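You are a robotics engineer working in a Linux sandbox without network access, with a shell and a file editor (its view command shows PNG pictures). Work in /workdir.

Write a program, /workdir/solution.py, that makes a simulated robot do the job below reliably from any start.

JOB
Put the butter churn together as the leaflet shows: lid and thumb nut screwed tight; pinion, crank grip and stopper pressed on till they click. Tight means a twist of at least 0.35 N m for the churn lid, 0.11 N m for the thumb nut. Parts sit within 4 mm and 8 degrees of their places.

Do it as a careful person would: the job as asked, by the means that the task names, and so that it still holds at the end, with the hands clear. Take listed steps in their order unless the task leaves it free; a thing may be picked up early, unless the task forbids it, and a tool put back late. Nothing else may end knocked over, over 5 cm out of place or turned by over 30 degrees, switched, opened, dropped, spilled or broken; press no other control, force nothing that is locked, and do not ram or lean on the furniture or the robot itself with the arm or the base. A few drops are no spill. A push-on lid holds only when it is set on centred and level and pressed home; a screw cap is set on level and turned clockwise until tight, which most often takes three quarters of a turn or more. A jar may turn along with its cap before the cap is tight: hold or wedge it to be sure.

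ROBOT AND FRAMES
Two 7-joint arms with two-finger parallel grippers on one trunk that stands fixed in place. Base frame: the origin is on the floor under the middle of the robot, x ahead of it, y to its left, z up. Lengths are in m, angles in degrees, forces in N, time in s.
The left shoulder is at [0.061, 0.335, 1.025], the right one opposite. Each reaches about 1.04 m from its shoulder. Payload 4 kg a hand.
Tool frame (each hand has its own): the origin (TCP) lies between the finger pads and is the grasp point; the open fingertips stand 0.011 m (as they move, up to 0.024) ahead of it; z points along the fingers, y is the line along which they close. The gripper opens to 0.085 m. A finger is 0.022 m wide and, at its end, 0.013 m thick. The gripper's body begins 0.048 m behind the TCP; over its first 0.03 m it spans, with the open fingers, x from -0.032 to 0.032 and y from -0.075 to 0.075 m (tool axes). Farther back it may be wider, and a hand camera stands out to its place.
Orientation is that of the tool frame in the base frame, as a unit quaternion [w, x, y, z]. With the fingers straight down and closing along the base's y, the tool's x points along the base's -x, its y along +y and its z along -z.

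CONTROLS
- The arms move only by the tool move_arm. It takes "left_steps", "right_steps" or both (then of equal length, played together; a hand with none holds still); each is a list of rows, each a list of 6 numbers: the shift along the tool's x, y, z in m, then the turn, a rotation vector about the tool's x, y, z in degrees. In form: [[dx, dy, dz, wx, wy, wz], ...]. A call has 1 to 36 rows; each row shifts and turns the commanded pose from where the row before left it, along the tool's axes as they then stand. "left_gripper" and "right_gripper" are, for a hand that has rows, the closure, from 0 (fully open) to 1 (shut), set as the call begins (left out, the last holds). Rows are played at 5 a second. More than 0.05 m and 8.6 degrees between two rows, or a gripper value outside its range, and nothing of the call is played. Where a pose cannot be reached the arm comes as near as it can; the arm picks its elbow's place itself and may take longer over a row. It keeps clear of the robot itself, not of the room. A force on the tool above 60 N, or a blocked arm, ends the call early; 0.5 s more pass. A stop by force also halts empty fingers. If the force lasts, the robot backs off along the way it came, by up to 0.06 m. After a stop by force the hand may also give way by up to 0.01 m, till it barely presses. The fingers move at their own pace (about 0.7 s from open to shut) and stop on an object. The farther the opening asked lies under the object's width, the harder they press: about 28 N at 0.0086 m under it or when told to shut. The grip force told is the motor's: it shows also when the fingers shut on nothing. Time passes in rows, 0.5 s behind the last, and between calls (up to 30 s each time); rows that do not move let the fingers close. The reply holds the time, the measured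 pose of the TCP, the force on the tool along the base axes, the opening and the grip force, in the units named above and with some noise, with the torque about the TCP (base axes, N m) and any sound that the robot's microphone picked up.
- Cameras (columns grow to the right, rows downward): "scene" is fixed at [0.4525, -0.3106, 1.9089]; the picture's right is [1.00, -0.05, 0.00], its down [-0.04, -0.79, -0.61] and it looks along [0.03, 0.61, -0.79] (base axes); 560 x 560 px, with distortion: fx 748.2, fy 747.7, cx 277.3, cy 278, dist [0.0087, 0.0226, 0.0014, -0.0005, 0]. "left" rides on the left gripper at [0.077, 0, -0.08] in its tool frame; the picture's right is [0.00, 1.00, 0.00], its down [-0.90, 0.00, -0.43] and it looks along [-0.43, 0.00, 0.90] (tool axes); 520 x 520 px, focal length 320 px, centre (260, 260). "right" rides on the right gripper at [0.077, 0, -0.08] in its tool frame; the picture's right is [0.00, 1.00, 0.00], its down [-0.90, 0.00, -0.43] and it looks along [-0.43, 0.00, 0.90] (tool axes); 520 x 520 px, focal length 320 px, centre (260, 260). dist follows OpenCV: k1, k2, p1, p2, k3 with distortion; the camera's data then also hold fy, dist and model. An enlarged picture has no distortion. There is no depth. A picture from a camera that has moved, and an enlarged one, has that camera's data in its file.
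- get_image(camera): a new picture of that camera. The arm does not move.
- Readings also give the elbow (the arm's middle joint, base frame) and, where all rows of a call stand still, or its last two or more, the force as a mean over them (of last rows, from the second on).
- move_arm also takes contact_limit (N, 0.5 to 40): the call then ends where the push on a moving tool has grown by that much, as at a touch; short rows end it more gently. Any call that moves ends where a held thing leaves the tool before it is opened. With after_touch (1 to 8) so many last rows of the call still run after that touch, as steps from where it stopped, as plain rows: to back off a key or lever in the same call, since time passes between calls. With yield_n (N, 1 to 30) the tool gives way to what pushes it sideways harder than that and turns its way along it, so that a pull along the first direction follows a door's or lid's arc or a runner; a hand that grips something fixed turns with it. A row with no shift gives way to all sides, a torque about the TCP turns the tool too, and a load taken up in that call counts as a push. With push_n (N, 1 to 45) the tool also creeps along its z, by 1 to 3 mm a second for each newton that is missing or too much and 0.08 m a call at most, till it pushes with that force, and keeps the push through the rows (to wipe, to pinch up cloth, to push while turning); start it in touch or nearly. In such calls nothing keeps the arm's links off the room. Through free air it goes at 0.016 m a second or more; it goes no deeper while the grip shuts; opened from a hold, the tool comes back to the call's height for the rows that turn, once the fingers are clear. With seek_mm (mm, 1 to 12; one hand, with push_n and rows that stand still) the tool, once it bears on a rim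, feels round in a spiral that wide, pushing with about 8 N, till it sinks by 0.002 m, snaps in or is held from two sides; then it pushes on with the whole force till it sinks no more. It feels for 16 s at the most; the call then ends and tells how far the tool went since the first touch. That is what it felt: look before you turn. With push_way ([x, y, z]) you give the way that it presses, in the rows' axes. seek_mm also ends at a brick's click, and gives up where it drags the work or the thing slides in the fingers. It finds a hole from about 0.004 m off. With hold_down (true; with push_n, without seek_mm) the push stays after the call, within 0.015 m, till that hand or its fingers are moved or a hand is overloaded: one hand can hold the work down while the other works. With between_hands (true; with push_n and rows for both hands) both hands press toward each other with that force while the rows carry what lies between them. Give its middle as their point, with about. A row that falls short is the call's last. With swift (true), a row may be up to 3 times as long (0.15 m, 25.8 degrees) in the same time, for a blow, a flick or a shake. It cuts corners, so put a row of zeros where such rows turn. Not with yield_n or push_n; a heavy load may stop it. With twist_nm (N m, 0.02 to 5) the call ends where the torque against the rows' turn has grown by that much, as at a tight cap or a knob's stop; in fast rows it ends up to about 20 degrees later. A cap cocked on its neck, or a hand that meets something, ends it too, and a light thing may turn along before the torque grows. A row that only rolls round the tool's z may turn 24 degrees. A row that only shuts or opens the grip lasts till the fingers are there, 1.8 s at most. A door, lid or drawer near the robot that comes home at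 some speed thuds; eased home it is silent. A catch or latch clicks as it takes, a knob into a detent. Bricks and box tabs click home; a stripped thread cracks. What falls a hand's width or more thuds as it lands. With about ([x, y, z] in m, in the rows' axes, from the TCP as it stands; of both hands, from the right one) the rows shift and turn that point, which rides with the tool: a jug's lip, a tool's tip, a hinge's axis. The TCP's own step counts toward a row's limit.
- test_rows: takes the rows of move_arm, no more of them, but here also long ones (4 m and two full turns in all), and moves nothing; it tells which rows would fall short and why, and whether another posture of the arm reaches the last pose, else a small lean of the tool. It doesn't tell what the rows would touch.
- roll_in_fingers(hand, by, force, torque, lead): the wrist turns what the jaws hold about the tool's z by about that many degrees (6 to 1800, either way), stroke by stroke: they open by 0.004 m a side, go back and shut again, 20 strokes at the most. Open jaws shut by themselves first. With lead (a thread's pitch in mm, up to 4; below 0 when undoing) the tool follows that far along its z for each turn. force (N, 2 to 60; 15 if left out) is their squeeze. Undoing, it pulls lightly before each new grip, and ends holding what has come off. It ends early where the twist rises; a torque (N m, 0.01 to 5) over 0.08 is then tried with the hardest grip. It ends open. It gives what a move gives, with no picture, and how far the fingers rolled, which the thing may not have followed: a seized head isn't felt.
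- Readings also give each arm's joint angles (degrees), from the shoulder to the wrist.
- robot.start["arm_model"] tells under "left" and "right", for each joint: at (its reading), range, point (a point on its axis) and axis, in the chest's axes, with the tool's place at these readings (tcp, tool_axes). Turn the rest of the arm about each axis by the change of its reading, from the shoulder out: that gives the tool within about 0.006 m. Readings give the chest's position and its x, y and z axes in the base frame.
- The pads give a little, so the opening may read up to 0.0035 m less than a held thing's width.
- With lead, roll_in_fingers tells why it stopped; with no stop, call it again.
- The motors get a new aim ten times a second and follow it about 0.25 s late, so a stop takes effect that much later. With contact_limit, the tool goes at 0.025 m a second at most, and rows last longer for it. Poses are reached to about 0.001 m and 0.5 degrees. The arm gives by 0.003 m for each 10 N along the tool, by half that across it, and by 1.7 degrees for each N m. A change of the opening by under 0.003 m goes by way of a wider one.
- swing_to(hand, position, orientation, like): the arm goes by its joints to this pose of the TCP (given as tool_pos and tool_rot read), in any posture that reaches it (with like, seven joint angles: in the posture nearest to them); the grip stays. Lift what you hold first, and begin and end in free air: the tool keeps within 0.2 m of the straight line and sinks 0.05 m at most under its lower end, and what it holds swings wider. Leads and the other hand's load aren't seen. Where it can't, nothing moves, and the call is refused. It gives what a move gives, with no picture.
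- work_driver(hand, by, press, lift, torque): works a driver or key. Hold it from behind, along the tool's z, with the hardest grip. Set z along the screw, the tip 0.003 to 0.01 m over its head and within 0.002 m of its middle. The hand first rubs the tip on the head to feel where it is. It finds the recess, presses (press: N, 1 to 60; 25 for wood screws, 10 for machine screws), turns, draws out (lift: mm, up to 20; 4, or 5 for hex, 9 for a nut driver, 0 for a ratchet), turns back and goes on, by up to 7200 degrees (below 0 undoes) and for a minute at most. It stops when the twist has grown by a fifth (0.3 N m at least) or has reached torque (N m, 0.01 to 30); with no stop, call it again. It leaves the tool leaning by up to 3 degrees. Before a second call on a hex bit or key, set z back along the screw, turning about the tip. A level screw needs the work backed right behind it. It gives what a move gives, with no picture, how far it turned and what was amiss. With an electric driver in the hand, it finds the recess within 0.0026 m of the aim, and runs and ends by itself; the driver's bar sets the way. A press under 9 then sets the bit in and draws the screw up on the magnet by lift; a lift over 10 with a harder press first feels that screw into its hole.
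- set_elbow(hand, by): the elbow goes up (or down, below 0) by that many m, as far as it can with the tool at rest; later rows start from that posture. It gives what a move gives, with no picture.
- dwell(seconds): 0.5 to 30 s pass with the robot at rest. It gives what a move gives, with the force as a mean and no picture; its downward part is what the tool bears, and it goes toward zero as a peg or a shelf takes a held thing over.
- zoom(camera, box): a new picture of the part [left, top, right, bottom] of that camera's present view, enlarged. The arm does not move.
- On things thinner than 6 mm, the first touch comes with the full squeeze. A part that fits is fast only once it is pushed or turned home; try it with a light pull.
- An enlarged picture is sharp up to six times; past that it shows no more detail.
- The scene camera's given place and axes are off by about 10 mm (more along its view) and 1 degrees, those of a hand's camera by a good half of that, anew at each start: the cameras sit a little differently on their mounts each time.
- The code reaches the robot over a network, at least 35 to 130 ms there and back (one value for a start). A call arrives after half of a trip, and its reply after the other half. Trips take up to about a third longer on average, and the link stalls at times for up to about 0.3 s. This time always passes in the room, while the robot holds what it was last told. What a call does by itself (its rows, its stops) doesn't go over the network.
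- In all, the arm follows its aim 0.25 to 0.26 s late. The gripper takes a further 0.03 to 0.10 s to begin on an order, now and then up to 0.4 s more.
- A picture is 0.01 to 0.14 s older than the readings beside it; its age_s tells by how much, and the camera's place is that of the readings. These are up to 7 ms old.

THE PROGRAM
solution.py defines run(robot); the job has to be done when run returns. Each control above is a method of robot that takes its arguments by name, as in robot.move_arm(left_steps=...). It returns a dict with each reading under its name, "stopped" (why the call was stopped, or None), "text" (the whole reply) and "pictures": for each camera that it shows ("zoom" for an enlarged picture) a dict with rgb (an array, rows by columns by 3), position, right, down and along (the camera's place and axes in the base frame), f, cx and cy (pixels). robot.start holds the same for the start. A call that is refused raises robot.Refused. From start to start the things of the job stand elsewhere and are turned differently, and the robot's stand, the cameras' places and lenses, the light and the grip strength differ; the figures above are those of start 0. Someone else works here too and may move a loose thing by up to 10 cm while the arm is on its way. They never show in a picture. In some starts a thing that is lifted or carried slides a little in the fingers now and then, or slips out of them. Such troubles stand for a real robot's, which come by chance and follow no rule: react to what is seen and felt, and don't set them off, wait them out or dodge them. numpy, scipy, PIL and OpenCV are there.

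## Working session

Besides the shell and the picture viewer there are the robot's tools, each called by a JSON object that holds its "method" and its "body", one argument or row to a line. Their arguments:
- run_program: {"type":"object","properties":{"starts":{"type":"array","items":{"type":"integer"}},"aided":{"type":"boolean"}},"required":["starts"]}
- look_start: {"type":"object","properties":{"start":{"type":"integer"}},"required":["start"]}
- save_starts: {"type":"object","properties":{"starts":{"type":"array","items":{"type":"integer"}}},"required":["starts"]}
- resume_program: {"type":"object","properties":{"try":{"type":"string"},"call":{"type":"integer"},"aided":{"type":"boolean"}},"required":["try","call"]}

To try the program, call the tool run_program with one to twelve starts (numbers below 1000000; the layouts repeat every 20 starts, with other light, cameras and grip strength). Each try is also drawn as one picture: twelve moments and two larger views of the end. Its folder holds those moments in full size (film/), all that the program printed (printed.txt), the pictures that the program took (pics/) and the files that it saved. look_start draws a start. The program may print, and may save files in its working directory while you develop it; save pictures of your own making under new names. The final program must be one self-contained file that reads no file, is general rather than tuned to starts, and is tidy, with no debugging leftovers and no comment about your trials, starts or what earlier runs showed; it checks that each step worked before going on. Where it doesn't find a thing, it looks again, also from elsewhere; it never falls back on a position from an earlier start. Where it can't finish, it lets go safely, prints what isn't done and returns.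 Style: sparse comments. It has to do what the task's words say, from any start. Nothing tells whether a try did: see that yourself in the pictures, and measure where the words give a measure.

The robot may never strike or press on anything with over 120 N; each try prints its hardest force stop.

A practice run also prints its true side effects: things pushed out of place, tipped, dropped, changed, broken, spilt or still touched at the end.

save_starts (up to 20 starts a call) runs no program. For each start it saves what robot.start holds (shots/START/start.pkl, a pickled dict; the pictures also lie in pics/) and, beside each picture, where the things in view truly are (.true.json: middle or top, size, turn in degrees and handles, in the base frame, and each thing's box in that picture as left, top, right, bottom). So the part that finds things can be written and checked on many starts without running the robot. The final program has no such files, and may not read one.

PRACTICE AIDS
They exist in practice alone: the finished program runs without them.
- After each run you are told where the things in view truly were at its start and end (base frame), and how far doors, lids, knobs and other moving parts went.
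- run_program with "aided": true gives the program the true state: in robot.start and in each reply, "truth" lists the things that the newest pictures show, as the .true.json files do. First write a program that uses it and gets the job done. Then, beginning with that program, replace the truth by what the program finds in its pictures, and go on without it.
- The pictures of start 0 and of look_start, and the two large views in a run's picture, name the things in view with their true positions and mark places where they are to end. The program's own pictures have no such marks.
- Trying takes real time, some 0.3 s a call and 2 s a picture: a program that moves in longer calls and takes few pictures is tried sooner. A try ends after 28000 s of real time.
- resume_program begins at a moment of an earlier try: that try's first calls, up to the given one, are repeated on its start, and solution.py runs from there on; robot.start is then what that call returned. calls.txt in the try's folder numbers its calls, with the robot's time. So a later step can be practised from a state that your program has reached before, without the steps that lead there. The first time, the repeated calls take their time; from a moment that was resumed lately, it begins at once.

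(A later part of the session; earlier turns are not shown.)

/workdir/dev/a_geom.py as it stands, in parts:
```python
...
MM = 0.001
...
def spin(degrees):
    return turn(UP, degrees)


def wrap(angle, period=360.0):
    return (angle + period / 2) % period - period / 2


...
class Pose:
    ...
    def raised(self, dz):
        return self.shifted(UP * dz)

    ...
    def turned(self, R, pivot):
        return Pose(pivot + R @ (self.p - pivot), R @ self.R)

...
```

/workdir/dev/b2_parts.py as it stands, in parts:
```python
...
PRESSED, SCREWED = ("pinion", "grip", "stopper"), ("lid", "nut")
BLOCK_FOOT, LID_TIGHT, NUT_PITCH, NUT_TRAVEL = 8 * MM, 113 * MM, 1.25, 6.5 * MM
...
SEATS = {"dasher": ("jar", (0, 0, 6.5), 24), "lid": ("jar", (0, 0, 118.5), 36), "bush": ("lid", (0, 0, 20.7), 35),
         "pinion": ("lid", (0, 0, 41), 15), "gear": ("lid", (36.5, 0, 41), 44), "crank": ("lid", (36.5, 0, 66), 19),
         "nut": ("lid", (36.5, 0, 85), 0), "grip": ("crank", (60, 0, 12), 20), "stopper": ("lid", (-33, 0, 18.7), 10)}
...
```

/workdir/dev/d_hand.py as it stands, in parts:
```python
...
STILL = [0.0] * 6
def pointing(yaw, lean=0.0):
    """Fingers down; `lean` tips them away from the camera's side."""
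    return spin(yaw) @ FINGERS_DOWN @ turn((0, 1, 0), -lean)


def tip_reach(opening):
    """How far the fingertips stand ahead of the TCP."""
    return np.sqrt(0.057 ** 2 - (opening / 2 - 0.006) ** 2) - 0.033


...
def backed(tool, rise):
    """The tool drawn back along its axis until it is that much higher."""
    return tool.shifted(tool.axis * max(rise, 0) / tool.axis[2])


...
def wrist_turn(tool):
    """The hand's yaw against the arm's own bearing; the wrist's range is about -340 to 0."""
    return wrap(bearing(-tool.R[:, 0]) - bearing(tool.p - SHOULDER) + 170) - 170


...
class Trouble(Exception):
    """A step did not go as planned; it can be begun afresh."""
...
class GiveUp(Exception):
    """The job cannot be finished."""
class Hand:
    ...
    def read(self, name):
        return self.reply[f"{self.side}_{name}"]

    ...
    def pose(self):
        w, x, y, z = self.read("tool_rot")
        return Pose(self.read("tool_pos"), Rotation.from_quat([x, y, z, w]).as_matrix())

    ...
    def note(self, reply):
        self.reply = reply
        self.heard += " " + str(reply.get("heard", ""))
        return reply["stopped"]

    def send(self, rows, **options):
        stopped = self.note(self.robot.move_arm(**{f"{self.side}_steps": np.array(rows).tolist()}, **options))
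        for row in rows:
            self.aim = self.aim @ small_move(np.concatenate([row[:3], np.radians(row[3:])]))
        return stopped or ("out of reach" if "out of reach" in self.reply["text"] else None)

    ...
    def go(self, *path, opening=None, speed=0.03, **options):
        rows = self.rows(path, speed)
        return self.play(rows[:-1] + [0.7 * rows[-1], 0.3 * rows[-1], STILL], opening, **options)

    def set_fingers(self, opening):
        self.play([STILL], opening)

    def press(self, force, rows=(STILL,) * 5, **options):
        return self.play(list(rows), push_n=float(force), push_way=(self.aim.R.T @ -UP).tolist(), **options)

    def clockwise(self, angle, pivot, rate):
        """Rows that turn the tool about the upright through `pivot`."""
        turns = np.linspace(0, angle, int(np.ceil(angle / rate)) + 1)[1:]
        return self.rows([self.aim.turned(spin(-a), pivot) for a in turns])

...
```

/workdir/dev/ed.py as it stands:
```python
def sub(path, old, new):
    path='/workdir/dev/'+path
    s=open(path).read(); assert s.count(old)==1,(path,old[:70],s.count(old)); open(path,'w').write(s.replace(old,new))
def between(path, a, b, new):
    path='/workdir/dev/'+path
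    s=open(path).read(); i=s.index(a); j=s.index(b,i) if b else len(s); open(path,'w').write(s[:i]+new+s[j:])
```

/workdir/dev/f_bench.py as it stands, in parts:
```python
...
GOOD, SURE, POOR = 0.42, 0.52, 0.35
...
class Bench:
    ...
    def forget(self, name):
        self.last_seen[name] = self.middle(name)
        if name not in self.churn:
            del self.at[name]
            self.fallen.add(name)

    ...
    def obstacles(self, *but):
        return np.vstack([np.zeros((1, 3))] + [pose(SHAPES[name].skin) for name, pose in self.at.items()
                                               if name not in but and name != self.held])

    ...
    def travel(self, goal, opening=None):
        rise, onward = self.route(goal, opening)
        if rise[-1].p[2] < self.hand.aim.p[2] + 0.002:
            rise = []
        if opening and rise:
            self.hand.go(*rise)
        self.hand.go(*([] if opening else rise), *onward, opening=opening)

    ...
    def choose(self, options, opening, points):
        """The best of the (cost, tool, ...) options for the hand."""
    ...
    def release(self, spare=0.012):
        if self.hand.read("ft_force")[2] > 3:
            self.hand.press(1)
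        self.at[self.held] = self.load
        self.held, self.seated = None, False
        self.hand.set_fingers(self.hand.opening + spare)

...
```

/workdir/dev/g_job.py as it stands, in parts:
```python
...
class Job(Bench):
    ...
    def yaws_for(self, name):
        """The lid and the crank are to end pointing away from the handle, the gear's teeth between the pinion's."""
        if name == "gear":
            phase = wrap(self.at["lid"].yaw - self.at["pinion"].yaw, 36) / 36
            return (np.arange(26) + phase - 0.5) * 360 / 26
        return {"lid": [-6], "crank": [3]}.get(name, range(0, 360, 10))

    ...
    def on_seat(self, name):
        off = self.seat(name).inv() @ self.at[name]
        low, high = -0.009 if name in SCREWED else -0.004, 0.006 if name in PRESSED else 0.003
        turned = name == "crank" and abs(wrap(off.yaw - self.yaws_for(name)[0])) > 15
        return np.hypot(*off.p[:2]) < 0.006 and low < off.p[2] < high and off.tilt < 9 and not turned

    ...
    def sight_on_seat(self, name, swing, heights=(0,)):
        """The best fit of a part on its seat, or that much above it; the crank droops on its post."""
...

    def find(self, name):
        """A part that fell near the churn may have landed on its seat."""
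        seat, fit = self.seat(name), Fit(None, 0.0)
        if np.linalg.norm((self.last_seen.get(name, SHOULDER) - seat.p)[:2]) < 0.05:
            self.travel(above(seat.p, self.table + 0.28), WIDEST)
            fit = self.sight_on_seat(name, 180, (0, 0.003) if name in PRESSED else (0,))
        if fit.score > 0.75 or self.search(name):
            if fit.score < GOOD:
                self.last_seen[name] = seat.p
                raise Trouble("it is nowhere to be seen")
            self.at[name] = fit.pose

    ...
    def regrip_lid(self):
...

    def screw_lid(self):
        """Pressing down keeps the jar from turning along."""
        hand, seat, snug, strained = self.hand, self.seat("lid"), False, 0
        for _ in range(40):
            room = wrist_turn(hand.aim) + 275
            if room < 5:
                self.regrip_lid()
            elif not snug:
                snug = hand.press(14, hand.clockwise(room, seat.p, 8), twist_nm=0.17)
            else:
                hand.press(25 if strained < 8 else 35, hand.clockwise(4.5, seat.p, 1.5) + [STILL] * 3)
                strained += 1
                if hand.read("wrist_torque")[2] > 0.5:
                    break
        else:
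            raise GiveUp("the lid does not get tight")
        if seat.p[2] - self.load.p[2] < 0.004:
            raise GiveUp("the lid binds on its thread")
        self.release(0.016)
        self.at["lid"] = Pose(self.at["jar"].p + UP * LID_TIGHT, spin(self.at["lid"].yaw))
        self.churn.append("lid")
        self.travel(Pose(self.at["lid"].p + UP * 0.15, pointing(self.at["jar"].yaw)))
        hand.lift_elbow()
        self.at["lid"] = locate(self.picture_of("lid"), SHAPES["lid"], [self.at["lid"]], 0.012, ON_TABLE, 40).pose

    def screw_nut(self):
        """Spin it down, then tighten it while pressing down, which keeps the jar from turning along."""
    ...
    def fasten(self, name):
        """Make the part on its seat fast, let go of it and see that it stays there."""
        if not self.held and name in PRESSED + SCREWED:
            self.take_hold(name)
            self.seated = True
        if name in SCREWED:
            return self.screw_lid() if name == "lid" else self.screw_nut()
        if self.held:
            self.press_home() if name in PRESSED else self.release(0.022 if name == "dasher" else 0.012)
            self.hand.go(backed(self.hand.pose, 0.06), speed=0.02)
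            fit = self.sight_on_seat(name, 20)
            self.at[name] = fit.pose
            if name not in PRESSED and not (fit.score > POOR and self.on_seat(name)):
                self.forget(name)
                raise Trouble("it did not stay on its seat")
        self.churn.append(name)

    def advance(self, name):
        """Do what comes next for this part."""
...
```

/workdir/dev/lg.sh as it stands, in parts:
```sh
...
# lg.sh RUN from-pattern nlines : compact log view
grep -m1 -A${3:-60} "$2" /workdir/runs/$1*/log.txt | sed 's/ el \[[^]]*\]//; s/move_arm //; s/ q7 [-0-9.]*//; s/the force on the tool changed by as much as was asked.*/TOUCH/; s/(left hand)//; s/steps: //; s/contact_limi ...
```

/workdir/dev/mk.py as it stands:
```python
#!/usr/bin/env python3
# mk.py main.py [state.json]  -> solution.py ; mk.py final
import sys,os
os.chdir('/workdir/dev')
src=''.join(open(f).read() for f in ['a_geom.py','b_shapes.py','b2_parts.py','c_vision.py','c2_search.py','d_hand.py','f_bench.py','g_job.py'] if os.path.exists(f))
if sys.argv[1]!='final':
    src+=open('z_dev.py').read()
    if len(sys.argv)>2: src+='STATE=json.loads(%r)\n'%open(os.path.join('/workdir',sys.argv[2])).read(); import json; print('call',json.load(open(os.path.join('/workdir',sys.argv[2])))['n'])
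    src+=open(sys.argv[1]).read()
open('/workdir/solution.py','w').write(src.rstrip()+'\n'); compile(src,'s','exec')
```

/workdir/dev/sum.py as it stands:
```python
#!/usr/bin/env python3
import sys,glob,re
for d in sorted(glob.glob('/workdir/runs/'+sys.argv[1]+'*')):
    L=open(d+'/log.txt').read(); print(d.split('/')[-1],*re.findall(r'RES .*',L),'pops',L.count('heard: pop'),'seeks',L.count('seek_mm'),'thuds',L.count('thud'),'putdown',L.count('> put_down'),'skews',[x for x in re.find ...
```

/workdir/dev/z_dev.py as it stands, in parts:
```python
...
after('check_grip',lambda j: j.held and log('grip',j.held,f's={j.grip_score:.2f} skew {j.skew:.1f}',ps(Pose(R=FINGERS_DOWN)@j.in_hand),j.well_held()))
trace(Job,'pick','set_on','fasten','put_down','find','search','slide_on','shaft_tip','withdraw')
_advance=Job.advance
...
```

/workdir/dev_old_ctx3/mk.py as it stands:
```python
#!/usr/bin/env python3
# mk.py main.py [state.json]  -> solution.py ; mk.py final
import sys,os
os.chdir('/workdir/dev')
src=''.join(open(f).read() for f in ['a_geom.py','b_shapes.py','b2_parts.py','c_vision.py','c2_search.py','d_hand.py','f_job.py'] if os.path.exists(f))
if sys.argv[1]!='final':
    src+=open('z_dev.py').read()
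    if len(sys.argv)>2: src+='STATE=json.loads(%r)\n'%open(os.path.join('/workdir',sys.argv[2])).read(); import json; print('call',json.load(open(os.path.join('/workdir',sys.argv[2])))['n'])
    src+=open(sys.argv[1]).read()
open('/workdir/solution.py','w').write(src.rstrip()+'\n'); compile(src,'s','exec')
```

```bash
cd /workdir && cat dev/ed.py && python3 - <<'E'
exec(open('/workdir/dev/ed.py').read())
f='g_job.py'
sub(f,'''{"lid": [-6], "crank": [3]}''','''{"lid": [-6], "crank": [0]}''')
sub(f,'''turned = name == "crank" and abs(wrap(off.yaw - self.yaws_for(name)[0])) > 15''','''turned = name == "crank" and abs(off.yaw) > 20''')
between(f,'    def screw_lid(self):','        else:\n            raise GiveUp("the lid does not get tight")','''    def strain(self, force, angle, pivot):
        """Turn a little further and tell the twist; pressing down keeps the jar from turning along."""
        self.hand.press(force, self.hand.clockwise(angle, pivot, 1.5) + [STILL] * 3)
        return self.hand.read("wrist_torque")[2]

    def screw_lid(self):
        hand, seat, snug, strained = self.hand, self.seat("lid"), False, 0
        for _ in range(40):
            room = wrist_turn(hand.aim) + 275
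            if room < 5:
                self.regrip_lid()
            elif not snug:
                snug = hand.press(14, hand.clockwise(room, seat.p, 8), twist_nm=0.17)
            else:
                strained += 1
                if self.strain(25 if strained < 9 else 35, 4.5, seat.p) > 0.5:
                    break
''')
E
grep -n "def between" -A8 dev/ed.py; sed -n '/def screw_lid/,/def fasten/p' dev/g_job.py
```

```text
def sub(path, old, new):
    path='/workdir/dev/'+path
    s=open(path).read(); assert s.count(old)==1,(path,old[:70],s.count(old)); open(path,'w').write(s.replace(old,new))
def between(path, a, b, new):
    path='/workdir/dev/'+path
    s=open(path).read(); i=s.index(a); j=s.index(b,i) if b else len(s); open(path,'w').write(s[:i]+new+s[j:])
4:def between(path, a, b, new):
5-    path='/workdir/dev/'+path
6-    s=open(path).read(); i=s.index(a); j=s.index(b,i) if b else len(s); open(path,'w').write(s[:i]+new+s[j:])
    def screw_lid(self):
        hand, seat, snug, strained = self.hand, self.seat("lid"), False, 0
        for _ in range(40):
            room = wrist_turn(hand.aim) + 275
            if room < 5:
                self.regrip_lid()
            elif not snug:
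                snug = hand.press(14, hand.clockwise(room, seat.p, 8), twist_nm=0.17)
            else:
                strained += 1
                if self.strain(25 if strained < 9 else 35, 4.5, seat.p) > 0.5:
                    break
        else:
            raise GiveUp("the lid does not get tight")
        if seat.p[2] - self.load.p[2] < 0.004:
            raise GiveUp("the lid binds on its thread")
        self.release(0.016)
        self.at["lid"] = Pose(self.at["jar"].p + UP * LID_TIGHT, spin(self.at["lid"].yaw))
        self.churn.append("lid")
        self.travel(Pose(self.at["lid"].p + UP * 0.15, pointing(self.at["jar"].yaw)))
        hand.lift_elbow()
        self.at["lid"] = locate(self.picture_of("lid"), SHAPES["lid"], [self.at["lid"]], 0.012, ON_TABLE, 40).pose

    def screw_nut(self):
        """Spin it down, then tighten it while pressing down, which keeps the jar from turning along."""
        hand, seat = self.hand, self.seat("nut")
        for _ in range(8):
            snug = hand.note(self.robot.roll_in_fingers(hand=hand.side, by=1800, force=20, torque=0.07, lead=NUT_PITCH))
            hand.aim = hand.pose
            if snug:
                back = np.clip(-150 - wrist_turn(hand.aim), 0, None)
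                hand.go(*(hand.aim.turned(spin(back * s), hand.aim.p) for s in (0.5, 1)))
                hand.set_fingers(0)
                if hand.press(7, hand.clockwise(52, hand.aim.p, 1.5), twist_nm=0.16):
                    break
        else:
            raise GiveUp("the nut does not get tight")
        self.release()
        hand.go(hand.pose.raised(0.06), speed=0.02)
        self.at["nut"] = self.sight_on_seat("nut", 180, (-NUT_TRAVEL, -NUT_TRAVEL / 2, 0)).pose
        if seat.p[2] - self.at["nut"].p[2] < NUT_TRAVEL / 2:
            raise GiveUp("the nut binds on its thread")
        self.churn.append("nut")
        self.at["crank"] = self.sight_on_seat("crank", 50).pose

    def fasten(self, name):
```

```bash
cd /workdir && python3 - <<'E'
exec(open('/workdir/dev/ed.py').read())
f='g_job.py'
between(f,'    def screw_nut(self):','    def fasten(self, name):','''    def screw_nut(self):
        hand, seat, tight = self.hand, self.seat("nut"), False
        for _ in range(4):
            snug = hand.note(self.robot.roll_in_fingers(hand=hand.side, by=1800, force=20, torque=0.07, lead=NUT_PITCH))
            hand.aim = hand.pose
            if snug:
                back = np.clip(-150 - wrist_turn(hand.aim), 0, None)
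                hand.go(*(hand.aim.turned(spin(back * s), hand.aim.p) for s in (0.5, 1)))
                hand.set_fingers(0)
                tight = any(self.strain(10, 1.5, hand.aim.p) > 0.17 for _ in range(20))
                break
        self.release()
        hand.go(hand.pose.raised(0.06), speed=0.02)
        self.see_seated("nut", 180, (-NUT_TRAVEL, -NUT_TRAVEL / 2, 0))
        if not tight:
            raise Trouble("it does not get tight")
        if seat.p[2] - self.at["nut"].p[2] < NUT_TRAVEL / 2:
            raise GiveUp("the nut binds on its thread")
        self.churn.append("nut")
        self.square_crank()

    def square_crank(self):
        """The nut drags the crank round; fingers that close about its pin bring it back."""
        for _ in range(4):
            self.at["crank"], seat = self.sight_on_seat("crank", 50).pose, self.seat("crank")
            off = wrap(self.at["crank"].yaw - seat.yaw)
            if abs(off) < 3:
                break
            goal = seat @ Pose(R=spin(off - np.clip(off, -22, 22)))
            tips = goal(np.add(SEATS["grip"][1], (0, 0, 5)) * MM)
            axes = [(abs(lean), pointing(goal.yaw + yaw, lean)) for yaw in (0, 180) for lean in range(-32, 33, 8)]
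            tool, = self.choose([(cost, Pose(tips - R[:, 2] * tip_reach(0.01), R)) for cost, R in axes],
                                0.07, self.obstacles())
            self.travel(backed(tool, 0.05), 0.07)
            if not self.hand.go(tool, speed=0.005, contact_limit=6):
                for opening in (0.04, 0.02, 0.01, 0.06):
                    self.hand.set_fingers(opening)
            self.hand.go(backed(tool, 0.06), speed=0.02)

''')
between(f,'            fit = self.sight_on_seat(name, 20)\n','        self.churn.append(name)\n\n    def advance','''            self.see_seated(name, 20)
''')
sub(f,'''    def find(self, name):
''','''    def see_seated(self, name, swing, heights=(0,)):
        fit = self.sight_on_seat(name, swing, heights)
        self.at[name] = fit.pose
        if name not in PRESSED and not (fit.score > POOR and self.on_seat(name)):
            self.forget(name)
            raise Trouble("it did not stay on its seat")

    def find(self, name):
''')
sub('z_dev.py',"'shaft_tip','withdraw')","'shaft_tip','withdraw','square_crank')")
E
sed -n '/def fasten/,/def advance/p' dev/g_job.py; dev/mk.py e0.py
```

```text
    def fasten(self, name):
        """Make the part on its seat fast, let go of it and see that it stays there."""
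        if not self.held and name in PRESSED + SCREWED:
            self.take_hold(name)
            self.seated = True
        if name in SCREWED:
            return self.screw_lid() if name == "lid" else self.screw_nut()
        if self.held:
            self.press_home() if name in PRESSED else self.release(0.022 if name == "dasher" else 0.012)
            self.hand.go(backed(self.hand.pose, 0.06), speed=0.02)
            self.see_seated(name, 20)
        self.churn.append(name)

    def advance(self, name):
```

{"method": "run_program", "body": {
  "starts": [1,3,5,7,8,9],
  "aided": true
}}

```text
start 1: the program ran to its end; ended at 739 s after 340 calls; force stops 0; side effects: none; picture: runs/026_start1/film.png
truly, at the start (base frame, m): churn jar middle [0.516, 0.508, 0.802], turned -27.0 degrees; churn dasher middle [0.478, 0.706, 0.829], turned 63.0 degrees; shaft bush middle [0.437, 0.431, 0.75], turned 46.0 degrees; drive gear middle [0.308, 0.642, 0.752], turned 51.0 degrees; churn crank middle [0.533, 0.284, 0.756], turned -44.0 degrees; churn lid middle [0.701, 0.391, 0.782], turned -45.0 degrees; pinion gear middle [0.339, 0.543, 0.75], turned 77.0 degrees; thumb nut middle [0.651, 0.267, 0.751], turned 40.0 degrees; crank grip middle [0.79, 0.261, 0.762], turned 10.0 degrees; stopper middle [0.451, 0.785, 0.754], turned 11.0 degrees; dasher block middle [0.478, 0.706, 0.754], turned 63.0 degrees; churn leaflet middle [0.769, 0.737, 0.873], turned -41.0 degrees
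truly, at the end (base frame, m): churn jar middle [0.521, 0.511, 0.802], turned -35.0 degrees; churn dasher middle [0.543, 0.496, 0.828], turned 35.0 degrees; shaft bush middle [0.543, 0.496, 0.883], turned -143.0 degrees; drive gear middle [0.573, 0.476, 0.906], turned 5.0 degrees; churn crank middle [0.6, 0.462, 0.934], turned -27.0 degrees; churn lid middle [0.543, 0.495, 0.896], turned -33.0 degrees; pinion gear middle [0.543, 0.496, 0.904], turned 69.0 degrees; thumb nut middle [0.573, 0.476, 0.942], turned -69.0 degrees; crank grip middle [0.628, 0.448, 0.951], turned 35.0 degrees; stopper middle [0.514, 0.514, 0.885], turned -31.0 degrees
The churn is put together.
bush@153:T it does not go on; bush@163:T it does not go on; bush@173:T it does not go on

start 3: the program ran to its end; ended at 672 s after 304 calls; force stops 0; side effects: none; picture: runs/026_start3/film.png
truly, at the start (base frame, m): churn jar middle [0.5, 0.498, 0.802], turned -43.0 degrees; churn dasher middle [0.504, 0.675, 0.829], turned 28.0 degrees; shaft bush middle [0.323, 0.487, 0.75], turned 31.0 degrees; drive gear middle [0.276, 0.625, 0.752], turned 40.0 degrees; churn crank middle [0.583, 0.3, 0.756], turned -61.0 degrees; churn lid middle [0.716, 0.381, 0.782], turned -35.0 degrees; pinion gear middle [0.402, 0.657, 0.75], turned 23.0 degrees; thumb nut middle [0.517, 0.287, 0.751], turned 30.0 degrees; crank grip middle [0.617, 0.214, 0.762], turned 52.0 degrees; stopper middle [0.472, 0.752, 0.754], turned 75.0 degrees; dasher block middle [0.504, 0.675, 0.754], turned 28.0 degrees
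truly, at the end (base frame, m): churn jar middle [0.508, 0.502, 0.802], turned -51.0 degrees; churn dasher middle [0.524, 0.482, 0.828], turned -2.0 degrees; shaft bush middle [0.524, 0.482, 0.883], turned -167.0 degrees; drive gear middle [0.549, 0.456, 0.906], turned -14.0 degrees; churn crank middle [0.573, 0.436, 0.934], turned -41.0 degrees; churn lid middle [0.524, 0.482, 0.896], turned -46.0 degrees; pinion gear middle [0.524, 0.482, 0.904], turned 0.0 degrees; thumb nut middle [0.55, 0.456, 0.942], turned -73.0 degrees; crank grip middle [0.596, 0.416, 0.951], turned 71.0 degrees; stopper middle [0.501, 0.506, 0.885], turned 20.0 degrees
The churn is put together.
bush@138:T it does not go on; bush@148:T it does not go on

start 5: the program ran to its end; ended at 612 s after 263 calls; force stops 0; side effects: none; picture: runs/026_start5/film.png
truly, at the start (base frame, m): churn jar middle [0.577, 0.522, 0.802], turned -26.0 degrees; churn dasher middle [0.409, 0.611, 0.829], turned 72.0 degrees; shaft bush middle [0.459, 0.426, 0.75], turned 28.0 degrees; drive gear middle [0.305, 0.648, 0.752], turned 33.0 degrees; churn crank middle [0.539, 0.301, 0.756], turned -50.0 degrees; churn lid middle [0.683, 0.368, 0.782], turned -27.0 degrees; pinion gear middle [0.349, 0.521, 0.75], turned 49.0 degrees; thumb nut middle [0.61, 0.241, 0.751], turned 29.0 degrees; crank grip middle [0.82, 0.335, 0.762], turned 49.0 degrees; stopper middle [0.328, 0.719, 0.754], turned 75.0 degrees; dasher block middle [0.409, 0.611, 0.754], turned 72.0 degrees; churn leaflet middle [0.697, 0.76, 0.873], turned -47.0 degrees
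truly, at the end (base frame, m): churn jar middle [0.58, 0.525, 0.802], turned -28.0 degrees; churn dasher middle [0.603, 0.513, 0.828], turned 53.0 degrees; shaft bush middle [0.603, 0.513, 0.883], turned 40.0 degrees; drive gear middle [0.636, 0.498, 0.906], turned 1.0 degrees; churn crank middle [0.664, 0.487, 0.934], turned -22.0 degrees; churn lid middle [0.603, 0.512, 0.896], turned -24.0 degrees; pinion gear middle [0.603, 0.513, 0.904], turned 52.0 degrees; thumb nut middle [0.636, 0.498, 0.942], turned -74.0 degrees; crank grip middle [0.693, 0.476, 0.951], turned 58.0 degrees; stopper middle [0.572, 0.526, 0.885], turned 33.0 degrees; dasher block middle [0.408, 0.611, 0.754], turned 72.0 degrees
The churn is put together.

start 7: the program ran to its end; ended at 629 s after 275 calls; force stops 0; side effects: none; picture: runs/026_start7/film.png
truly, at the start (base frame, m): churn jar middle [0.54, 0.548, 0.802], turned -22.0 degrees; churn dasher middle [0.459, 0.704, 0.829], turned 24.0 degrees; shaft bush middle [0.462, 0.422, 0.75], turned 14.0 degrees; drive gear middle [0.26, 0.608, 0.752], turned 49.0 degrees; churn crank middle [0.549, 0.286, 0.756], turned -43.0 degrees; churn lid middle [0.713, 0.402, 0.782], turned -20.0 degrees; pinion gear middle [0.298, 0.48, 0.75], turned 33.0 degrees; thumb nut middle [0.624, 0.327, 0.751], turned 79.0 degrees; crank grip middle [0.81, 0.301, 0.762], turned 76.0 degrees; stopper middle [0.358, 0.729, 0.754], turned 54.0 degrees; dasher block middle [0.459, 0.704, 0.754], turned 24.0 degrees
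truly, at the end (base frame, m): churn jar middle [0.543, 0.545, 0.802], turned -26.0 degrees; churn dasher middle [0.567, 0.533, 0.828], turned 2.0 degrees; shaft bush middle [0.567, 0.533, 0.883], turned 16.0 degrees; drive gear middle [0.598, 0.517, 0.906], turned 7.0 degrees; churn crank middle [0.627, 0.506, 0.934], turned -22.0 degrees; churn lid middle [0.567, 0.534, 0.896], turned -28.0 degrees; pinion gear middle [0.567, 0.533, 0.904], turned 8.0 degrees; thumb nut middle [0.599, 0.517, 0.942], turned -30.0 degrees; crank grip middle [0.655, 0.494, 0.951], turned 85.0 degrees; stopper middle [0.537, 0.549, 0.885], turned 16.0 degrees
The churn is put together.

start 8: the program ran to its end; ended at 688 s after 277 calls; force stops 0; side effects: none; picture: runs/026_start8/film.png
truly, at the start (base frame, m): churn jar middle [0.551, 0.511, 0.802], turned -21.0 degrees; churn dasher middle [0.444, 0.679, 0.829], turned 41.0 degrees; shaft bush middle [0.344, 0.449, 0.75], turned 15.0 degrees; drive gear middle [0.309, 0.644, 0.752], turned 23.0 degrees; churn crank middle [0.485, 0.312, 0.756], turned -21.0 degrees; churn lid middle [0.678, 0.367, 0.782], turned 3.0 degrees; pinion gear middle [0.404, 0.586, 0.75], turned 19.0 degrees; thumb nut middle [0.585, 0.275, 0.751], turned 50.0 degrees; crank grip middle [0.783, 0.302, 0.762], turned 41.0 degrees; stopper middle [0.334, 0.731, 0.754], turned 74.0 degrees; dasher block middle [0.444, 0.679, 0.754], turned 41.0 degrees; churn leaflet middle [0.666, 0.752, 0.873], turned -57.0 degrees
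truly, at the end (base frame, m): churn jar middle [0.56, 0.518, 0.802], turned -34.0 degrees; churn dasher middle [0.582, 0.504, 0.828], turned 47.0 degrees; shaft bush middle [0.582, 0.504, 0.883], turned 3.0 degrees; drive gear middle [0.613, 0.484, 0.906], turned -23.0 degrees; churn crank middle [0.639, 0.468, 0.934], turned -30.0 degrees; churn lid middle [0.583, 0.503, 0.896], turned -33.0 degrees; pinion gear middle [0.582, 0.504, 0.904], turned -7.0 degrees; thumb nut middle [0.613, 0.483, 0.942], turned -53.0 degrees; crank grip middle [0.665, 0.452, 0.951], turned 50.0 degrees; stopper middle [0.554, 0.522, 0.885], turned 23.0 degrees
The churn is put together.
dasher@53:L the fingers are empty

start 9: the program ran to its end; ended at 739 s after 326 calls; force stops 0; side effects: none; picture: runs/026_start9/film.png
truly, at the start (base frame, m): churn jar middle [0.566, 0.522, 0.802], turned -57.0 degrees; churn dasher middle [0.426, 0.667, 0.829], turned 71.0 degrees; shaft bush middle [0.413, 0.554, 0.75], turned 51.0 degrees; drive gear middle [0.271, 0.625, 0.752], turned 43.0 degrees; churn crank middle [0.475, 0.358, 0.756], turned -34.0 degrees; churn lid middle [0.694, 0.343, 0.782], turned -5.0 degrees; pinion gear middle [0.416, 0.497, 0.75], turned 29.0 degrees; thumb nut middle [0.587, 0.222, 0.751], turned 35.0 degrees; crank grip middle [0.823, 0.304, 0.762], turned 22.0 degrees; stopper middle [0.39, 0.785, 0.754], turned 9.0 degrees; dasher block middle [0.426, 0.667, 0.754], turned 71.0 degrees
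truly, at the end (base frame, m): churn jar middle [0.568, 0.521, 0.802], turned -62.0 degrees; churn dasher middle [0.581, 0.498, 0.828], turned 49.0 degrees; shaft bush middle [0.581, 0.498, 0.883], turned -155.0 degrees; drive gear middle [0.598, 0.467, 0.906], turned -10.0 degrees; churn crank middle [0.617, 0.442, 0.934], turned -52.0 degrees; churn lid middle [0.581, 0.498, 0.896], turned -61.0 degrees; pinion gear middle [0.581, 0.498, 0.904], turned 5.0 degrees; thumb nut middle [0.598, 0.466, 0.942], turned -58.0 degrees; crank grip middle [0.636, 0.418, 0.951], turned 29.0 degrees; stopper middle [0.564, 0.527, 0.885], turned -63.0 degrees; dasher block middle [0.426, 0.667, 0.754], turned 71.0 degrees
The churn is put together.
bush@150:T it does not go on; bush@160:T it does not go on; bush@170:T it does not go on
```

```bash
cd /workdir && dev/sum.py 026; cl(){ sed 's/ el \[[^]]*\]//; s/move_arm //; s/ q7 [-0-9.]*//; s/the force on the tool changed by as much as was asked.*/TOUCH/; s/(left hand)//; s/steps: //; s/contact_limit/cl/' | cut -c1-170; }; for s in 9 1; do sed -n '/> fasten nut/,/> pick grip/p' runs/026_start$s/log.txt | cl; grep "locate \(crank\|lid\)" runs/026_start$s/log.txt | tail -6; done
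```

```text
026_start1 RES 275 MB 146 s pops 0 seeks 0 thuds 0 putdown 0 skews [('bush', '0.82', '8.0'), ('bush', '0.82', '7.6'), ('bush', '0.86', '7.7'), ('bush', '0.79', '7.4'), ('bush', '0.78', '7.4'), ('bush', '0.85', '7.2'), ('bush', '0.84', '7.2'), ('bush', '0.79', '7.3')]
026_start3 RES 271 MB 111 s pops 0 seeks 0 thuds 0 putdown 0 skews []
026_start5 RES 282 MB 107 s pops 0 seeks 0 thuds 0 putdown 0 skews [('grip', '0.57', '16.1'), ('grip', '0.59', '16.6'), ('grip', '0.58', '16.3')]
026_start7 RES 289 MB 112 s pops 0 seeks 0 thuds 0 putdown 0 skews [('grip', '0.67', '8.1'), ('grip', '0.68', '8.3'), ('grip', '0.67', '8.2')]
026_start8 RES 286 MB 136 s pops 0 seeks 0 thuds 0 putdown 0 skews [('grip', '0.59', '7.8'), ('grip', '0.63', '7.9'), ('grip', '0.62', '7.7')]
026_start9 RES 286 MB 126 s pops 0 seeks 1 thuds 0 putdown 0 skews [('grip', '0.57', '16.5'), ('grip', '0.59', '15.9'), ('grip', '0.61', '15.9')]
> fasten nut
 #267 t555.7 roll_in_fingers {hand: left, by: 1800, force: 20, torque: 0.07, lead: 1.25} (601.0,469.7,969.2 yaw 28.1 tilt 0.6) F [0.4, 0.3, -0.3] Tz -0.01 w 0.041 fingers
 #268 t615.0 roll_in_fingers {hand: left, by: 1800, force: 20, torque: 0.07, lead: 1.25} (600.0,468.0,967.9 yaw 7.9 tilt 0.1) F [0.1, -0.5, -0.6] Tz -0.02 w 0.041 fingers
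 #269 t640.5 roll_in_fingers {hand: left, by: 1800, force: 20, torque: 0.07, lead: 1.25} (598.8,466.7,968.4 yaw 104.5 tilt 0.1) F [0.9, 1.1, -0.4] Tz 0.02 w 0.041 fingers
 #270 t644.8 {18} (598.2,466.8,968.6 yaw -136.6 tilt 0.3) F [-0.2, -0.5, -0.1] Tz 0.0 w 0.041
 #271 t646.0 {1, gripper: 1.0} (599.0,466.3,969.0 yaw -136.6 tilt 0.3) F [1.7, -1.1, 0.5] Tz 0.01 w 0.0274
 #272 t647.5 {4, push_n: 10.0} (598.9,466.3,969.0 yaw -137.4 tilt 0.3) F [-0.1, -2.5, 9.9] Tz 0.1 w 0.0274
 #273 t648.9 {4, push_n: 10.0} (598.9,466.2,969.0 yaw -138.9 tilt 0.4) F [-0.2, -1.6, 9.6] Tz 0.12 w 0.0274
 #274 t650.3 {4, push_n: 10.0} (598.9,466.3,969.0 yaw -140.4 tilt 0.5) F [-0.2, -1.8, 10.1] Tz 0.14 w 0.0274
 #275 t651.8 {4, push_n: 10.0} (598.8,466.3,969.0 yaw -141.9 tilt 0.5) F [0.7, -3.2, 9.0] Tz 0.18 w 0.0274
 #276 t653.4 {5, push_n: 1.0} (598.2,466.5,968.9 yaw -142.2 tilt 0.4) F [0.7, -2.2, 0.9] Tz 0.05 w 0.0274
 #277 t654.5 {1, gripper: 0.536} (598.3,466.9,968.7 yaw -142.2 tilt 0.3) F [-0.2, -0.2, 0.6] Tz -0.01 w 0.0402
 #278 t656.1 {5} (597.4,467.1,1028.8 yaw -142.2 tilt 0.2) F [-0.7, 0.5, -0.1] Tz 0.02 w 0.0402
 locate nut Fit(598.2,467.4,931.6 yaw -88.5 tilt 0.1) s=0.88
 > square_crank
  locate crank Fit(598.5,467.8,919.0 yaw -77.7 tilt 1.6) s=0.72
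  #281 t662.7 {21, gripper: 0.176} (634.7,421.7,1010.7 yaw -56.5 tilt 0.5) F [0.5, 0.2, 0.1] Tz 0.04 w 0.0703
  #282 t666.0 {13, cl: 6} (633.9,422.5,959.5 yaw -56.5 tilt 0.3) F [0.3, 0.2, 0.9] Tz 0.01 w 0.0703
  #283 t667.2 {1, gripper: 0.529} (633.9,422.5,959.6 yaw -56.5 tilt 0.3) F [0.3, -0.6, 0.9] Tz -0.01 w 0.0401
  #284 t668.2 {1, gripper: 0.765} (633.9,422.5,959.6 yaw -56.5 tilt 0.3) F [0.0, 0.0, 0.9] Tz 0.02 w 0.0199
  #285 t669.3 {1, gripper: 0.882} (634.0,422.5,959.6 yaw -56.5 tilt 0.3) F [-0.2, -1.0, -0.5] Tz -0.01 w 0.0101
  #286 t670.7 {1, gripper: 0.294} (634.0,422.5,959.6 yaw -56.5 tilt 0.3) F [0.1, -0.1, 0.3] Tz 0.0 w 0.0597
  #287 t672.5 {6} (634.9,422.5,1020.3 yaw -56.5 tilt 0.3) F [0.3, -0.2, -0.5] Tz -0.03 w 0.0597
  locate crank Fit(599.0,468.2,919.1 yaw -53.5 tilt 1.5) s=0.66
 TRUTH churn jar [0.568, 0.521, 0.802] -62.0 tilt 0 [0.74, 0.865]
 TRUTH churn crank [0.617, 0.442, 0.934] -53.0 tilt 2 [0.916, 0.951]
 TRUTH thumb nut [0.598, 0.466, 0.942] -58.0 tilt 0 [0.931, 0.953]
> pick grip
 locate lid Fit(581.0,501.9,853.1 yaw -56.4 tilt 0.0) s=0.65
  locate crank Fit(598.5,467.8,919.0 yaw -77.7 tilt 1.6) s=0.72
  locate crank Fit(599.0,468.2,919.1 yaw -53.5 tilt 1.5) s=0.66
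 locate lid Fit(580.2,499.6,853.1 yaw -60.6 tilt 0.0) s=0.56
 locate crank Fit(598.3,467.5,919.1 yaw -52.7 tilt 1.9) s=0.67
 locate lid Fit(580.0,499.1,853.1 yaw -61.5 tilt 0.0) s=0.62
> fasten nut
 #264 t529.3 roll_in_fingers {hand: left, by: 1800, force: 20, torque: 0.07, lead: 1.25} (571.2,475.2,968.6 yaw 24.2 tilt 0.2) F [0.7, 0.3, -0.2] Tz 0.0 w 0.0411 fingers 
 #265 t589.2 roll_in_fingers {hand: left, by: 1800, force: 20, torque: 0.07, lead: 1.25} (571.8,473.6,966.5 yaw 4.0 tilt 0.7) F [-0.7, -0.4, 0.0] Tz 0.02 w 0.0411 fingers
 #266 t616.0 roll_in_fingers {hand: left, by: 1800, force: 20, torque: 0.07, lead: 1.25} (572.2,473.7,966.0 yaw 97.3 tilt 0.5) F [-0.3, 0.3, 0.1] Tz 0.02 w 0.0411 fingers
 #267 t620.2 {18} (571.5,473.8,965.1 yaw -135.0 tilt 0.6) F [-0.7, -0.1, -0.9] Tz -0.01 w 0.0411
 #268 t621.3 {1, gripper: 1.0} (571.2,474.1,965.3 yaw -135.0 tilt 0.7) F [-0.6, 0.7, 0.7] Tz -0.02 w 0.0271
 #269 t622.7 {4, push_n: 10.0} (571.2,474.1,965.3 yaw -136.0 tilt 0.7) F [-3.1, -1.0, 10.9] Tz 0.09 w 0.0271
 #270 t624.1 {4, push_n: 10.0} (571.2,474.1,965.3 yaw -137.8 tilt 0.8) F [-2.7, -0.2, 9.0] Tz 0.15 w 0.0271
 #271 t625.5 {4, push_n: 10.0} (571.5,474.3,965.3 yaw -139.1 tilt 0.8) F [-3.3, -0.3, 11.5] Tz 0.09 w 0.0271
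 #272 t626.8 {4, push_n: 10.0} (571.2,474.3,965.3 yaw -140.5 tilt 0.9) F [-3.8, -0.4, 9.8] Tz 0.17 w 0.0271
 #273 t628.2 {4, push_n: 10.0} (571.3,474.7,965.0 yaw -142.2 tilt 0.9) F [-3.9, -0.7, 11.3] Tz 0.16 w 0.0271
 #274 t629.6 {4, push_n: 10.0} (571.8,474.8,965.1 yaw -143.5 tilt 0.9) F [-3.9, 0.6, 11.3] Tz 0.04 w 0.0271
 #275 t631.0 {4, push_n: 10.0} (572.0,475.0,965.3 yaw -145.1 tilt 0.7) F [-2.9, 1.7, 10.3] Tz 0.04 w 0.0271
 #276 t632.3 {4, push_n: 10.0} (571.8,475.4,965.2 yaw -146.6 tilt 0.9) F [-1.9, 1.7, 10.3] Tz 0.17 w 0.0271
 #277 t633.8 {4, push_n: 10.0} (572.0,475.3,965.2 yaw -148.0 tilt 0.9) F [-2.4, 0.4, 11.2] Tz 0.16 w 0.0271
 #278 t635.2 {4, push_n: 10.0} (572.0,475.3,965.2 yaw -149.5 tilt 0.9) F [-1.6, 1.1, 10.3] Tz 0.17 w 0.0271
 #279 t636.5 {4, push_n: 10.0} (572.0,475.4,965.2 yaw -151.0 tilt 0.9) F [-1.5, 0.6, 9.3] Tz 0.19 w 0.0271
 #280 t638.1 {5, push_n: 1.0} (572.1,474.7,965.3 yaw -151.5 tilt 0.8) F [1.2, 3.5, 0.3] Tz -0.06 w 0.0271
 #281 t639.1 {1, gripper: 0.54} (571.1,474.5,965.5 yaw -151.6 tilt 0.9) F [0.4, -0.1, 0.5] Tz 0.01 w 0.039
 #282 t641.0 {6} (570.9,473.6,1025.9 yaw -152.1 tilt 0.9) F [0.0, -0.4, -0.4] Tz 0.02 w 0.039
 locate nut Fit(572.7,475.2,931.5 yaw -128.5 tilt 0.0) s=0.82
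 > square_crank
  locate crank Fit(572.6,475.6,918.9 yaw -53.5 tilt 1.7) s=0.73
  #285 t648.7 {25, gripper: 0.176} (622.9,445.6,1010.4 yaw -31.7 tilt 0.3) F [0.1, -0.2, 0.9] Tz 0.02 w 0.0702
  #286 t651.8 {13, cl: 6} (623.7,446.3,959.2 yaw -31.7 tilt 0.3) F [0.1, -0.7, 0.1] Tz -0.02 w 0.0702
  #287 t653.0 {1, gripper: 0.529} (623.7,446.3,959.3 yaw -31.7 tilt 0.3) F [0.3, 0.1, -0.6] Tz -0.01 w 0.0401
  #288 t654.4 {1, gripper: 0.765} (623.7,446.3,959.3 yaw -31.7 tilt 0.3) F [0.0, 0.8, 0.1] Tz -0.03 w 0.0199
  #289 t655.4 {1, gripper: 0.882} (623.7,446.3,959.3 yaw -31.7 tilt 0.3) F [0.6, 0.3, -0.3] Tz 0.02 w 0.0096
  #290 t656.5 {1, gripper: 0.294} (623.7,446.3,959.3 yaw -31.7 tilt 0.3) F [0.4, -0.1, -0.1] Tz 0.0 w 0.0599
  #291 t658.3 {6} (622.9,446.1,1019.2 yaw -31.7 tilt 0.4) F [0.1, -1.3, 0.2] Tz 0.03 w 0.0599
  locate crank Fit(572.2,476.2,918.9 yaw -31.7 tilt 1.5) s=0.62
  #293 t660.7 {4, gripper: 0.176} (626.0,452.0,1008.8 yaw -25.8 tilt 0.2) F [0.7, 0.0, 0.5] Tz 0.0 w 0.0701
  #294 t663.7 {12, cl: 6} (625.8,453.4,958.6 yaw -25.8 tilt 0.2) F [1.1, -0.1, 0.5] Tz 0.0 w 0.0701
  #295 t664.9 {1, gripper: 0.529} (625.8,453.4,958.7 yaw -25.8 tilt 0.2) F [0.4, 0.1, 0.0] Tz 0.01 w 0.0397
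  #296 t666.0 {1, gripper: 0.765} (625.8,453.4,958.6 yaw -25.8 tilt 0.2) F [0.2, 0.3, 0.2] Tz 0.02 w 0.0201
  #297 t667.0 {1, gripper: 0.882} (625.8,453.4,958.6 yaw -25.8 tilt 0.2) F [1.1, -0.1, 0.6] Tz 0.01 w 0.0099
  #298 t668.2 {1, gripper: 0.294} (625.8,453.3,958.6 yaw -25.8 tilt 0.2) F [0.5, 0.9, -0.6] Tz 0.0 w 0.0602
  #299 t670.0 {6} (625.5,452.2,1019.0 yaw -25.8 tilt 0.2) F [0.0, 1.0, -0.3] Tz 0.02 w 0.0602
  locate crank Fit(572.2,476.1,918.8 yaw -24.3 tilt 1.5) s=0.69
 TRUTH churn jar [0.521, 0.511, 0.802] -35.0 tilt 0 [0.74, 0.865]
 TRUTH churn crank [0.601, 0.463, 0.934] -24.0 tilt 2 [0.916, 0.951]
 TRUTH thumb nut [0.573, 0.476, 0.942] -69.0 tilt 0 [0.931, 0.953]
> pick grip
  locate crank Fit(572.6,475.6,918.9 yaw -53.5 tilt 1.7) s=0.73
  locate crank Fit(572.2,476.2,918.9 yaw -31.7 tilt 1.5) s=0.62
  locate crank Fit(572.2,476.1,918.8 yaw -24.3 tilt 1.5) s=0.69
 locate lid Fit(541.6,495.4,852.9 yaw -33.2 tilt 0.0) s=0.62
 locate crank Fit(572.6,475.9,919.0 yaw -25.8 tilt 1.6) s=0.72
 locate lid Fit(542.1,495.8,852.9 yaw -32.3 tilt 0.0) s=0.67
```

```bash
cd /workdir && cl(){ sed 's/ el \[[^]]*\]//; s/move_arm //; s/ q7 [-0-9.]*//; s/the force on the tool changed by as much as was asked.*/TOUCH/; s/(left hand)//; s/steps: //; s/contact_limit/cl/' | cut -c1-150; }; for s in 9 ; do sed -n '/> pick bush/,/> pick pinion/p' runs/026_start$s/log.txt | cl | grep -v "^ *> shaft\|{2} "; done
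```

```text
> pick bush
 #135 t276.7 {17, gripper: 0.426} (413.6,553.8,837.5 yaw -29.8 tilt 0.3) F [-0.5, 0.3, -0.2] Tz -0.01 w 0.0487
 AT bush (413.3,554.8,740.1 yaw -0.1 tilt 0.0) mid [0.4133 0.5548 0.7501]
 TRUTH shaft bush [0.413, 0.554, 0.75] 51.0 tilt 0 [0.74, 0.76]
 #137 t278.8 {3, cl: 6} (412.8,554.1,815.8 yaw -29.8 tilt 0.4) F [0.4, -0.5, 0.1] Tz 0.01 w 0.0483
 #138 t281.4 {10, cl: 6} (412.1,555.1,775.8 yaw -29.8 tilt 0.4) F [0.1, -1.0, -0.3] Tz 0.02 w 0.0483
 #139 t282.7 {1, gripper: 1.0} (412.2,555.1,776.0 yaw -29.8 tilt 0.4) F [0.7, 0.6, 1.0] Tz -0.01 w 0.0265
 #140 t284.3 {5} (412.1,554.2,806.2 yaw -29.8 tilt 0.4) F [-0.2, -0.3, 0.4] Tz 0.01 w 0.0265
 grip bush s=0.81 skew 0.3 (1.9,0.1,-36.1 yaw 29.7 tilt 0.3) True
> set_on bush
 #142 t288.8 {17} (616.9,460.1,1000.5 yaw -47.4 tilt 0.3) F [0.7, 0.2, -0.5] Tz -0.01 w 0.0265
 locate lid Fit(580.1,501.4,853.1 yaw -57.7 tilt 0.0) s=0.57
 grip bush s=0.87 skew 0.5 (2.2,0.1,-36.3 yaw 29.7 tilt 0.5) True
 #145 t291.4 {6} (578.5,501.9,980.4 yaw -47.4 tilt 0.6) F [-0.1, 0.3, -0.2] Tz -0.02 w 0.0265
 grip bush s=0.85 skew 0.6 (2.2,0.0,-36.3 yaw 29.7 tilt 0.6) True
 < shaft_tip [0.5789 0.5028 0.9086] 
 #148 t294.5 {8, cl: 6} (577.8,504.2,950.5 yaw -47.4 tilt 0.6) F [-0.2, -0.4, 0.5] Tz 0.01 w 0.0265
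 > slide_on (580.1,501.4,873.8 yaw -17.7 tilt 0.0) (578.9,502.8,908.8 yaw -17.7 tilt 0.0)
  #149 t296.0 {12, cl: 6} (577.6,504.4,944.9 yaw -47.4 tilt 0.5) F [-0.9, -0.5, 0.7] Tz -0.02 w 0.0265 stopped in row 4 : TOUCH
  #150 t297.6 {5, push_n: 7.0} (577.4,504.4,944.8 yaw -47.4 tilt 0.2) F [1.0, 0.5, 7.1] Tz 0.0 w 0.0265
 < slide_on False 
! set_on Trouble('it does not go on')
> set_on bush
 #151 t300.2 {9} (591.2,447.6,995.0 yaw -77.2 tilt 0.6) F [0.4, -0.4, 0.1] Tz -0.03 w 0.0265
 locate lid Fit(580.4,500.9,853.1 yaw -57.7 tilt 0.0) s=0.56
 grip bush s=0.86 skew 1.0 (2.3,0.1,-36.3 yaw 29.7 tilt 1.0) True
 #155 t304.1 {6} (579.0,502.6,981.0 yaw -77.4 tilt 1.2) F [-0.2, 0.1, -0.1] Tz 0.0 w 0.0265
 grip bush s=0.87 skew 0.9 (2.2,0.1,-36.2 yaw 29.7 tilt 0.9) True
 < shaft_tip [0.5801 0.5027 0.9086] 
 #158 t307.4 {8, cl: 6} (579.1,504.2,950.8 yaw -77.4 tilt 1.2) F [-0.7, 0.3, 0.1] Tz -0.02 w 0.0265
 > slide_on (580.4,500.9,873.8 yaw -47.7 tilt 0.0) (580.1,502.7,908.8 yaw -47.7 tilt 0.0)
  #159 t308.8 {12, cl: 6} (579.6,504.4,944.9 yaw -77.4 tilt 1.1) F [0.1, 0.7, -0.1] Tz 0.03 w 0.0265 stopped in row 4 : TOUCH
  #160 t310.4 {5, push_n: 7.0} (580.2,505.0,945.0 yaw -77.4 tilt 1.0) F [0.3, 0.1, 7.8] Tz 0.02 w 0.0265
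 < slide_on False 
! set_on Trouble('it does not go on')
> set_on bush
 #161 t315.1 {19} (632.8,484.3,994.6 yaw -17.4 tilt 0.8) F [0.0, -0.1, -0.3] Tz 0.02 w 0.0265
 locate lid Fit(580.3,501.2,853.1 yaw -57.7 tilt 0.0) s=0.62
 grip bush s=0.86 skew 1.1 (2.4,0.1,-36.4 yaw 29.7 tilt 1.1) True
 #165 t319.1 {6} (577.9,502.3,980.3 yaw -17.4 tilt 0.9) F [0.6, -0.4, -1.0] Tz 0.02 w 0.0265
 grip bush s=0.86 skew 1.0 (2.3,0.0,-36.3 yaw 29.7 tilt 1.0) True
 < shaft_tip [0.5788 0.5015 0.9086] 
 #168 t322.3 {8, cl: 6} (577.5,502.5,951.7 yaw -17.4 tilt 0.9) F [0.8, -0.5, -0.3] Tz 0.03 w 0.0265
 > slide_on (580.3,501.2,873.8 yaw 12.3 tilt 0.0) (578.8,501.5,908.8 yaw 12.3 tilt 0.0)
  #169 t323.8 {12, cl: 6} (577.8,502.3,945.0 yaw -17.4 tilt 0.9) F [0.1, 0.0, 0.2] Tz 0.02 w 0.0265 stopped in row 4 : TOUCH
  #170 t325.4 {5, push_n: 7.0} (578.0,501.9,944.9 yaw -17.4 tilt 0.9) F [1.1, 0.0, 6.1] Tz -0.01 w 0.0265
 < slide_on False 
! set_on Trouble('it does not go on')
> set_on bush
 #171 t333.6 {36} (541.3,543.5,996.6 yaw 132.4 tilt 1.1) F [-0.6, 0.7, -0.6] Tz 0.01 w 0.0265
 #172 t334.9 {3} (541.4,543.2,996.4 yaw 132.6 tilt 1.1) F [-0.8, -0.2, -0.2] Tz 0.01 w 0.0265
 locate lid Fit(580.1,501.0,853.1 yaw -57.7 tilt 0.0) s=0.58
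 grip bush s=0.86 skew 1.2 (2.5,0.0,-36.5 yaw 29.7 tilt 1.2) True
 #176 t339.1 {8} (580.1,500.0,978.6 yaw 132.6 tilt 1.1) F [-0.5, 0.1, -0.1] Tz 0.0 w 0.0265
 grip bush s=0.86 skew 1.3 (2.5,0.0,-36.4 yaw 29.7 tilt 1.3) True
 < shaft_tip [0.5821 0.4992 0.9086] 
 #180 t343.4 {8, cl: 6} (582.7,498.0,949.9 yaw 132.5 tilt 1.1) F [0.2, 0.1, 0.1] Tz 0.02 w 0.0265
 > slide_on (580.1,501.0,873.8 yaw 162.3 tilt 0.0) (582.1,499.2,908.8 yaw 162.3 tilt 0.0)
  #181 t346.4 {12, cl: 6} (581.7,498.8,909.3 yaw 132.5 tilt 1.5) F [-0.4, -2.5, 3.4] Tz 0.0 w 0.0265
  #182 t348.0 {5, push_n: 7.0} (581.7,498.8,909.3 yaw 132.5 tilt 1.6) F [-0.1, -1.9, 7.1] Tz -0.01 w 0.0265
 < slide_on True 
> fasten bush
 #183 t349.7 {5, push_n: 1.0} (581.6,498.8,909.3 yaw 132.5 tilt 1.6) F [1.5, -1.6, 1.1] Tz 0.0 w 0.0265
 #184 t350.7 {1, gripper: 0.547} (582.0,500.6,909.3 yaw 132.5 tilt 1.2) F [-0.3, 0.2, 0.0] Tz 0.02 w 0.0383
 #185 t352.6 {6} (582.1,501.7,970.5 yaw 132.5 tilt 1.2) F [0.3, 0.5, 0.4] Tz -0.01 w 0.0383
 locate bush Fit(580.9,500.9,874.5 yaw 162.4 tilt 0.1) s=0.88
 TRUTH churn jar [0.567, 0.522, 0.802] -59.0 tilt 0 [0.74, 0.865]
 TRUTH shaft bush [0.581, 0.5, 0.883] -151.0 tilt 0 [0.873, 0.893]
> pick pinion
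```

```bash
cd /workdir && for s in 1 3 5 7 8 9; do echo "$s: $(grep 'push_n: 10' runs/026_start$s/log.txt | sed 's/.*F \[\(.*\)\] Tz \([-0-9.]*\).*/\2/' | tr '\n' ' ') jar: $(grep 'TRUTH churn jar' runs/026_start$s/log.txt | awk '{print $7}' | tr '\n' ' ')"; done; dev/ov.py 026_start9 147,157,179
```

```text
1: 0.09 0.15 0.09 0.17 0.16 0.04 0.04 0.17 0.16 0.17 0.19  jar: -27.0 -27.0 -27.0 -27.0 -28.0 -28.0 -35.0 -35.0 -35.0 
3: 0.03 0.09 0.06 0.05 0.07 0.16 0.18  jar: -43.0 -43.0 -43.0 -43.0 -43.0 -43.0 -52.0 -52.0 -51.0 
5: 0.09 0.09 0.06 0.07 0.11 0.09 0.07 0.17 0.18  jar: -26.0 -24.0 -24.0 -24.0 -24.0 -24.0 -28.0 -28.0 -28.0 
7: 0.17 0.11 0.15 0.16 0.17 0.16 0.18  jar: -22.0 -21.0 -21.0 -21.0 -21.0 -23.0 -26.0 -26.0 -26.0 
8: 0.1 0.06 0.09 0.09 0.14 0.1 0.2  jar: -21.0 -28.0 -28.0 -28.0 -27.0 -27.0 -33.0 -33.0 -34.0 
9: 0.1 0.12 0.14 0.18  jar: -57.0 -59.0 -59.0 -59.0 -58.0 -58.0 -62.0 -62.0 -62.0 
```

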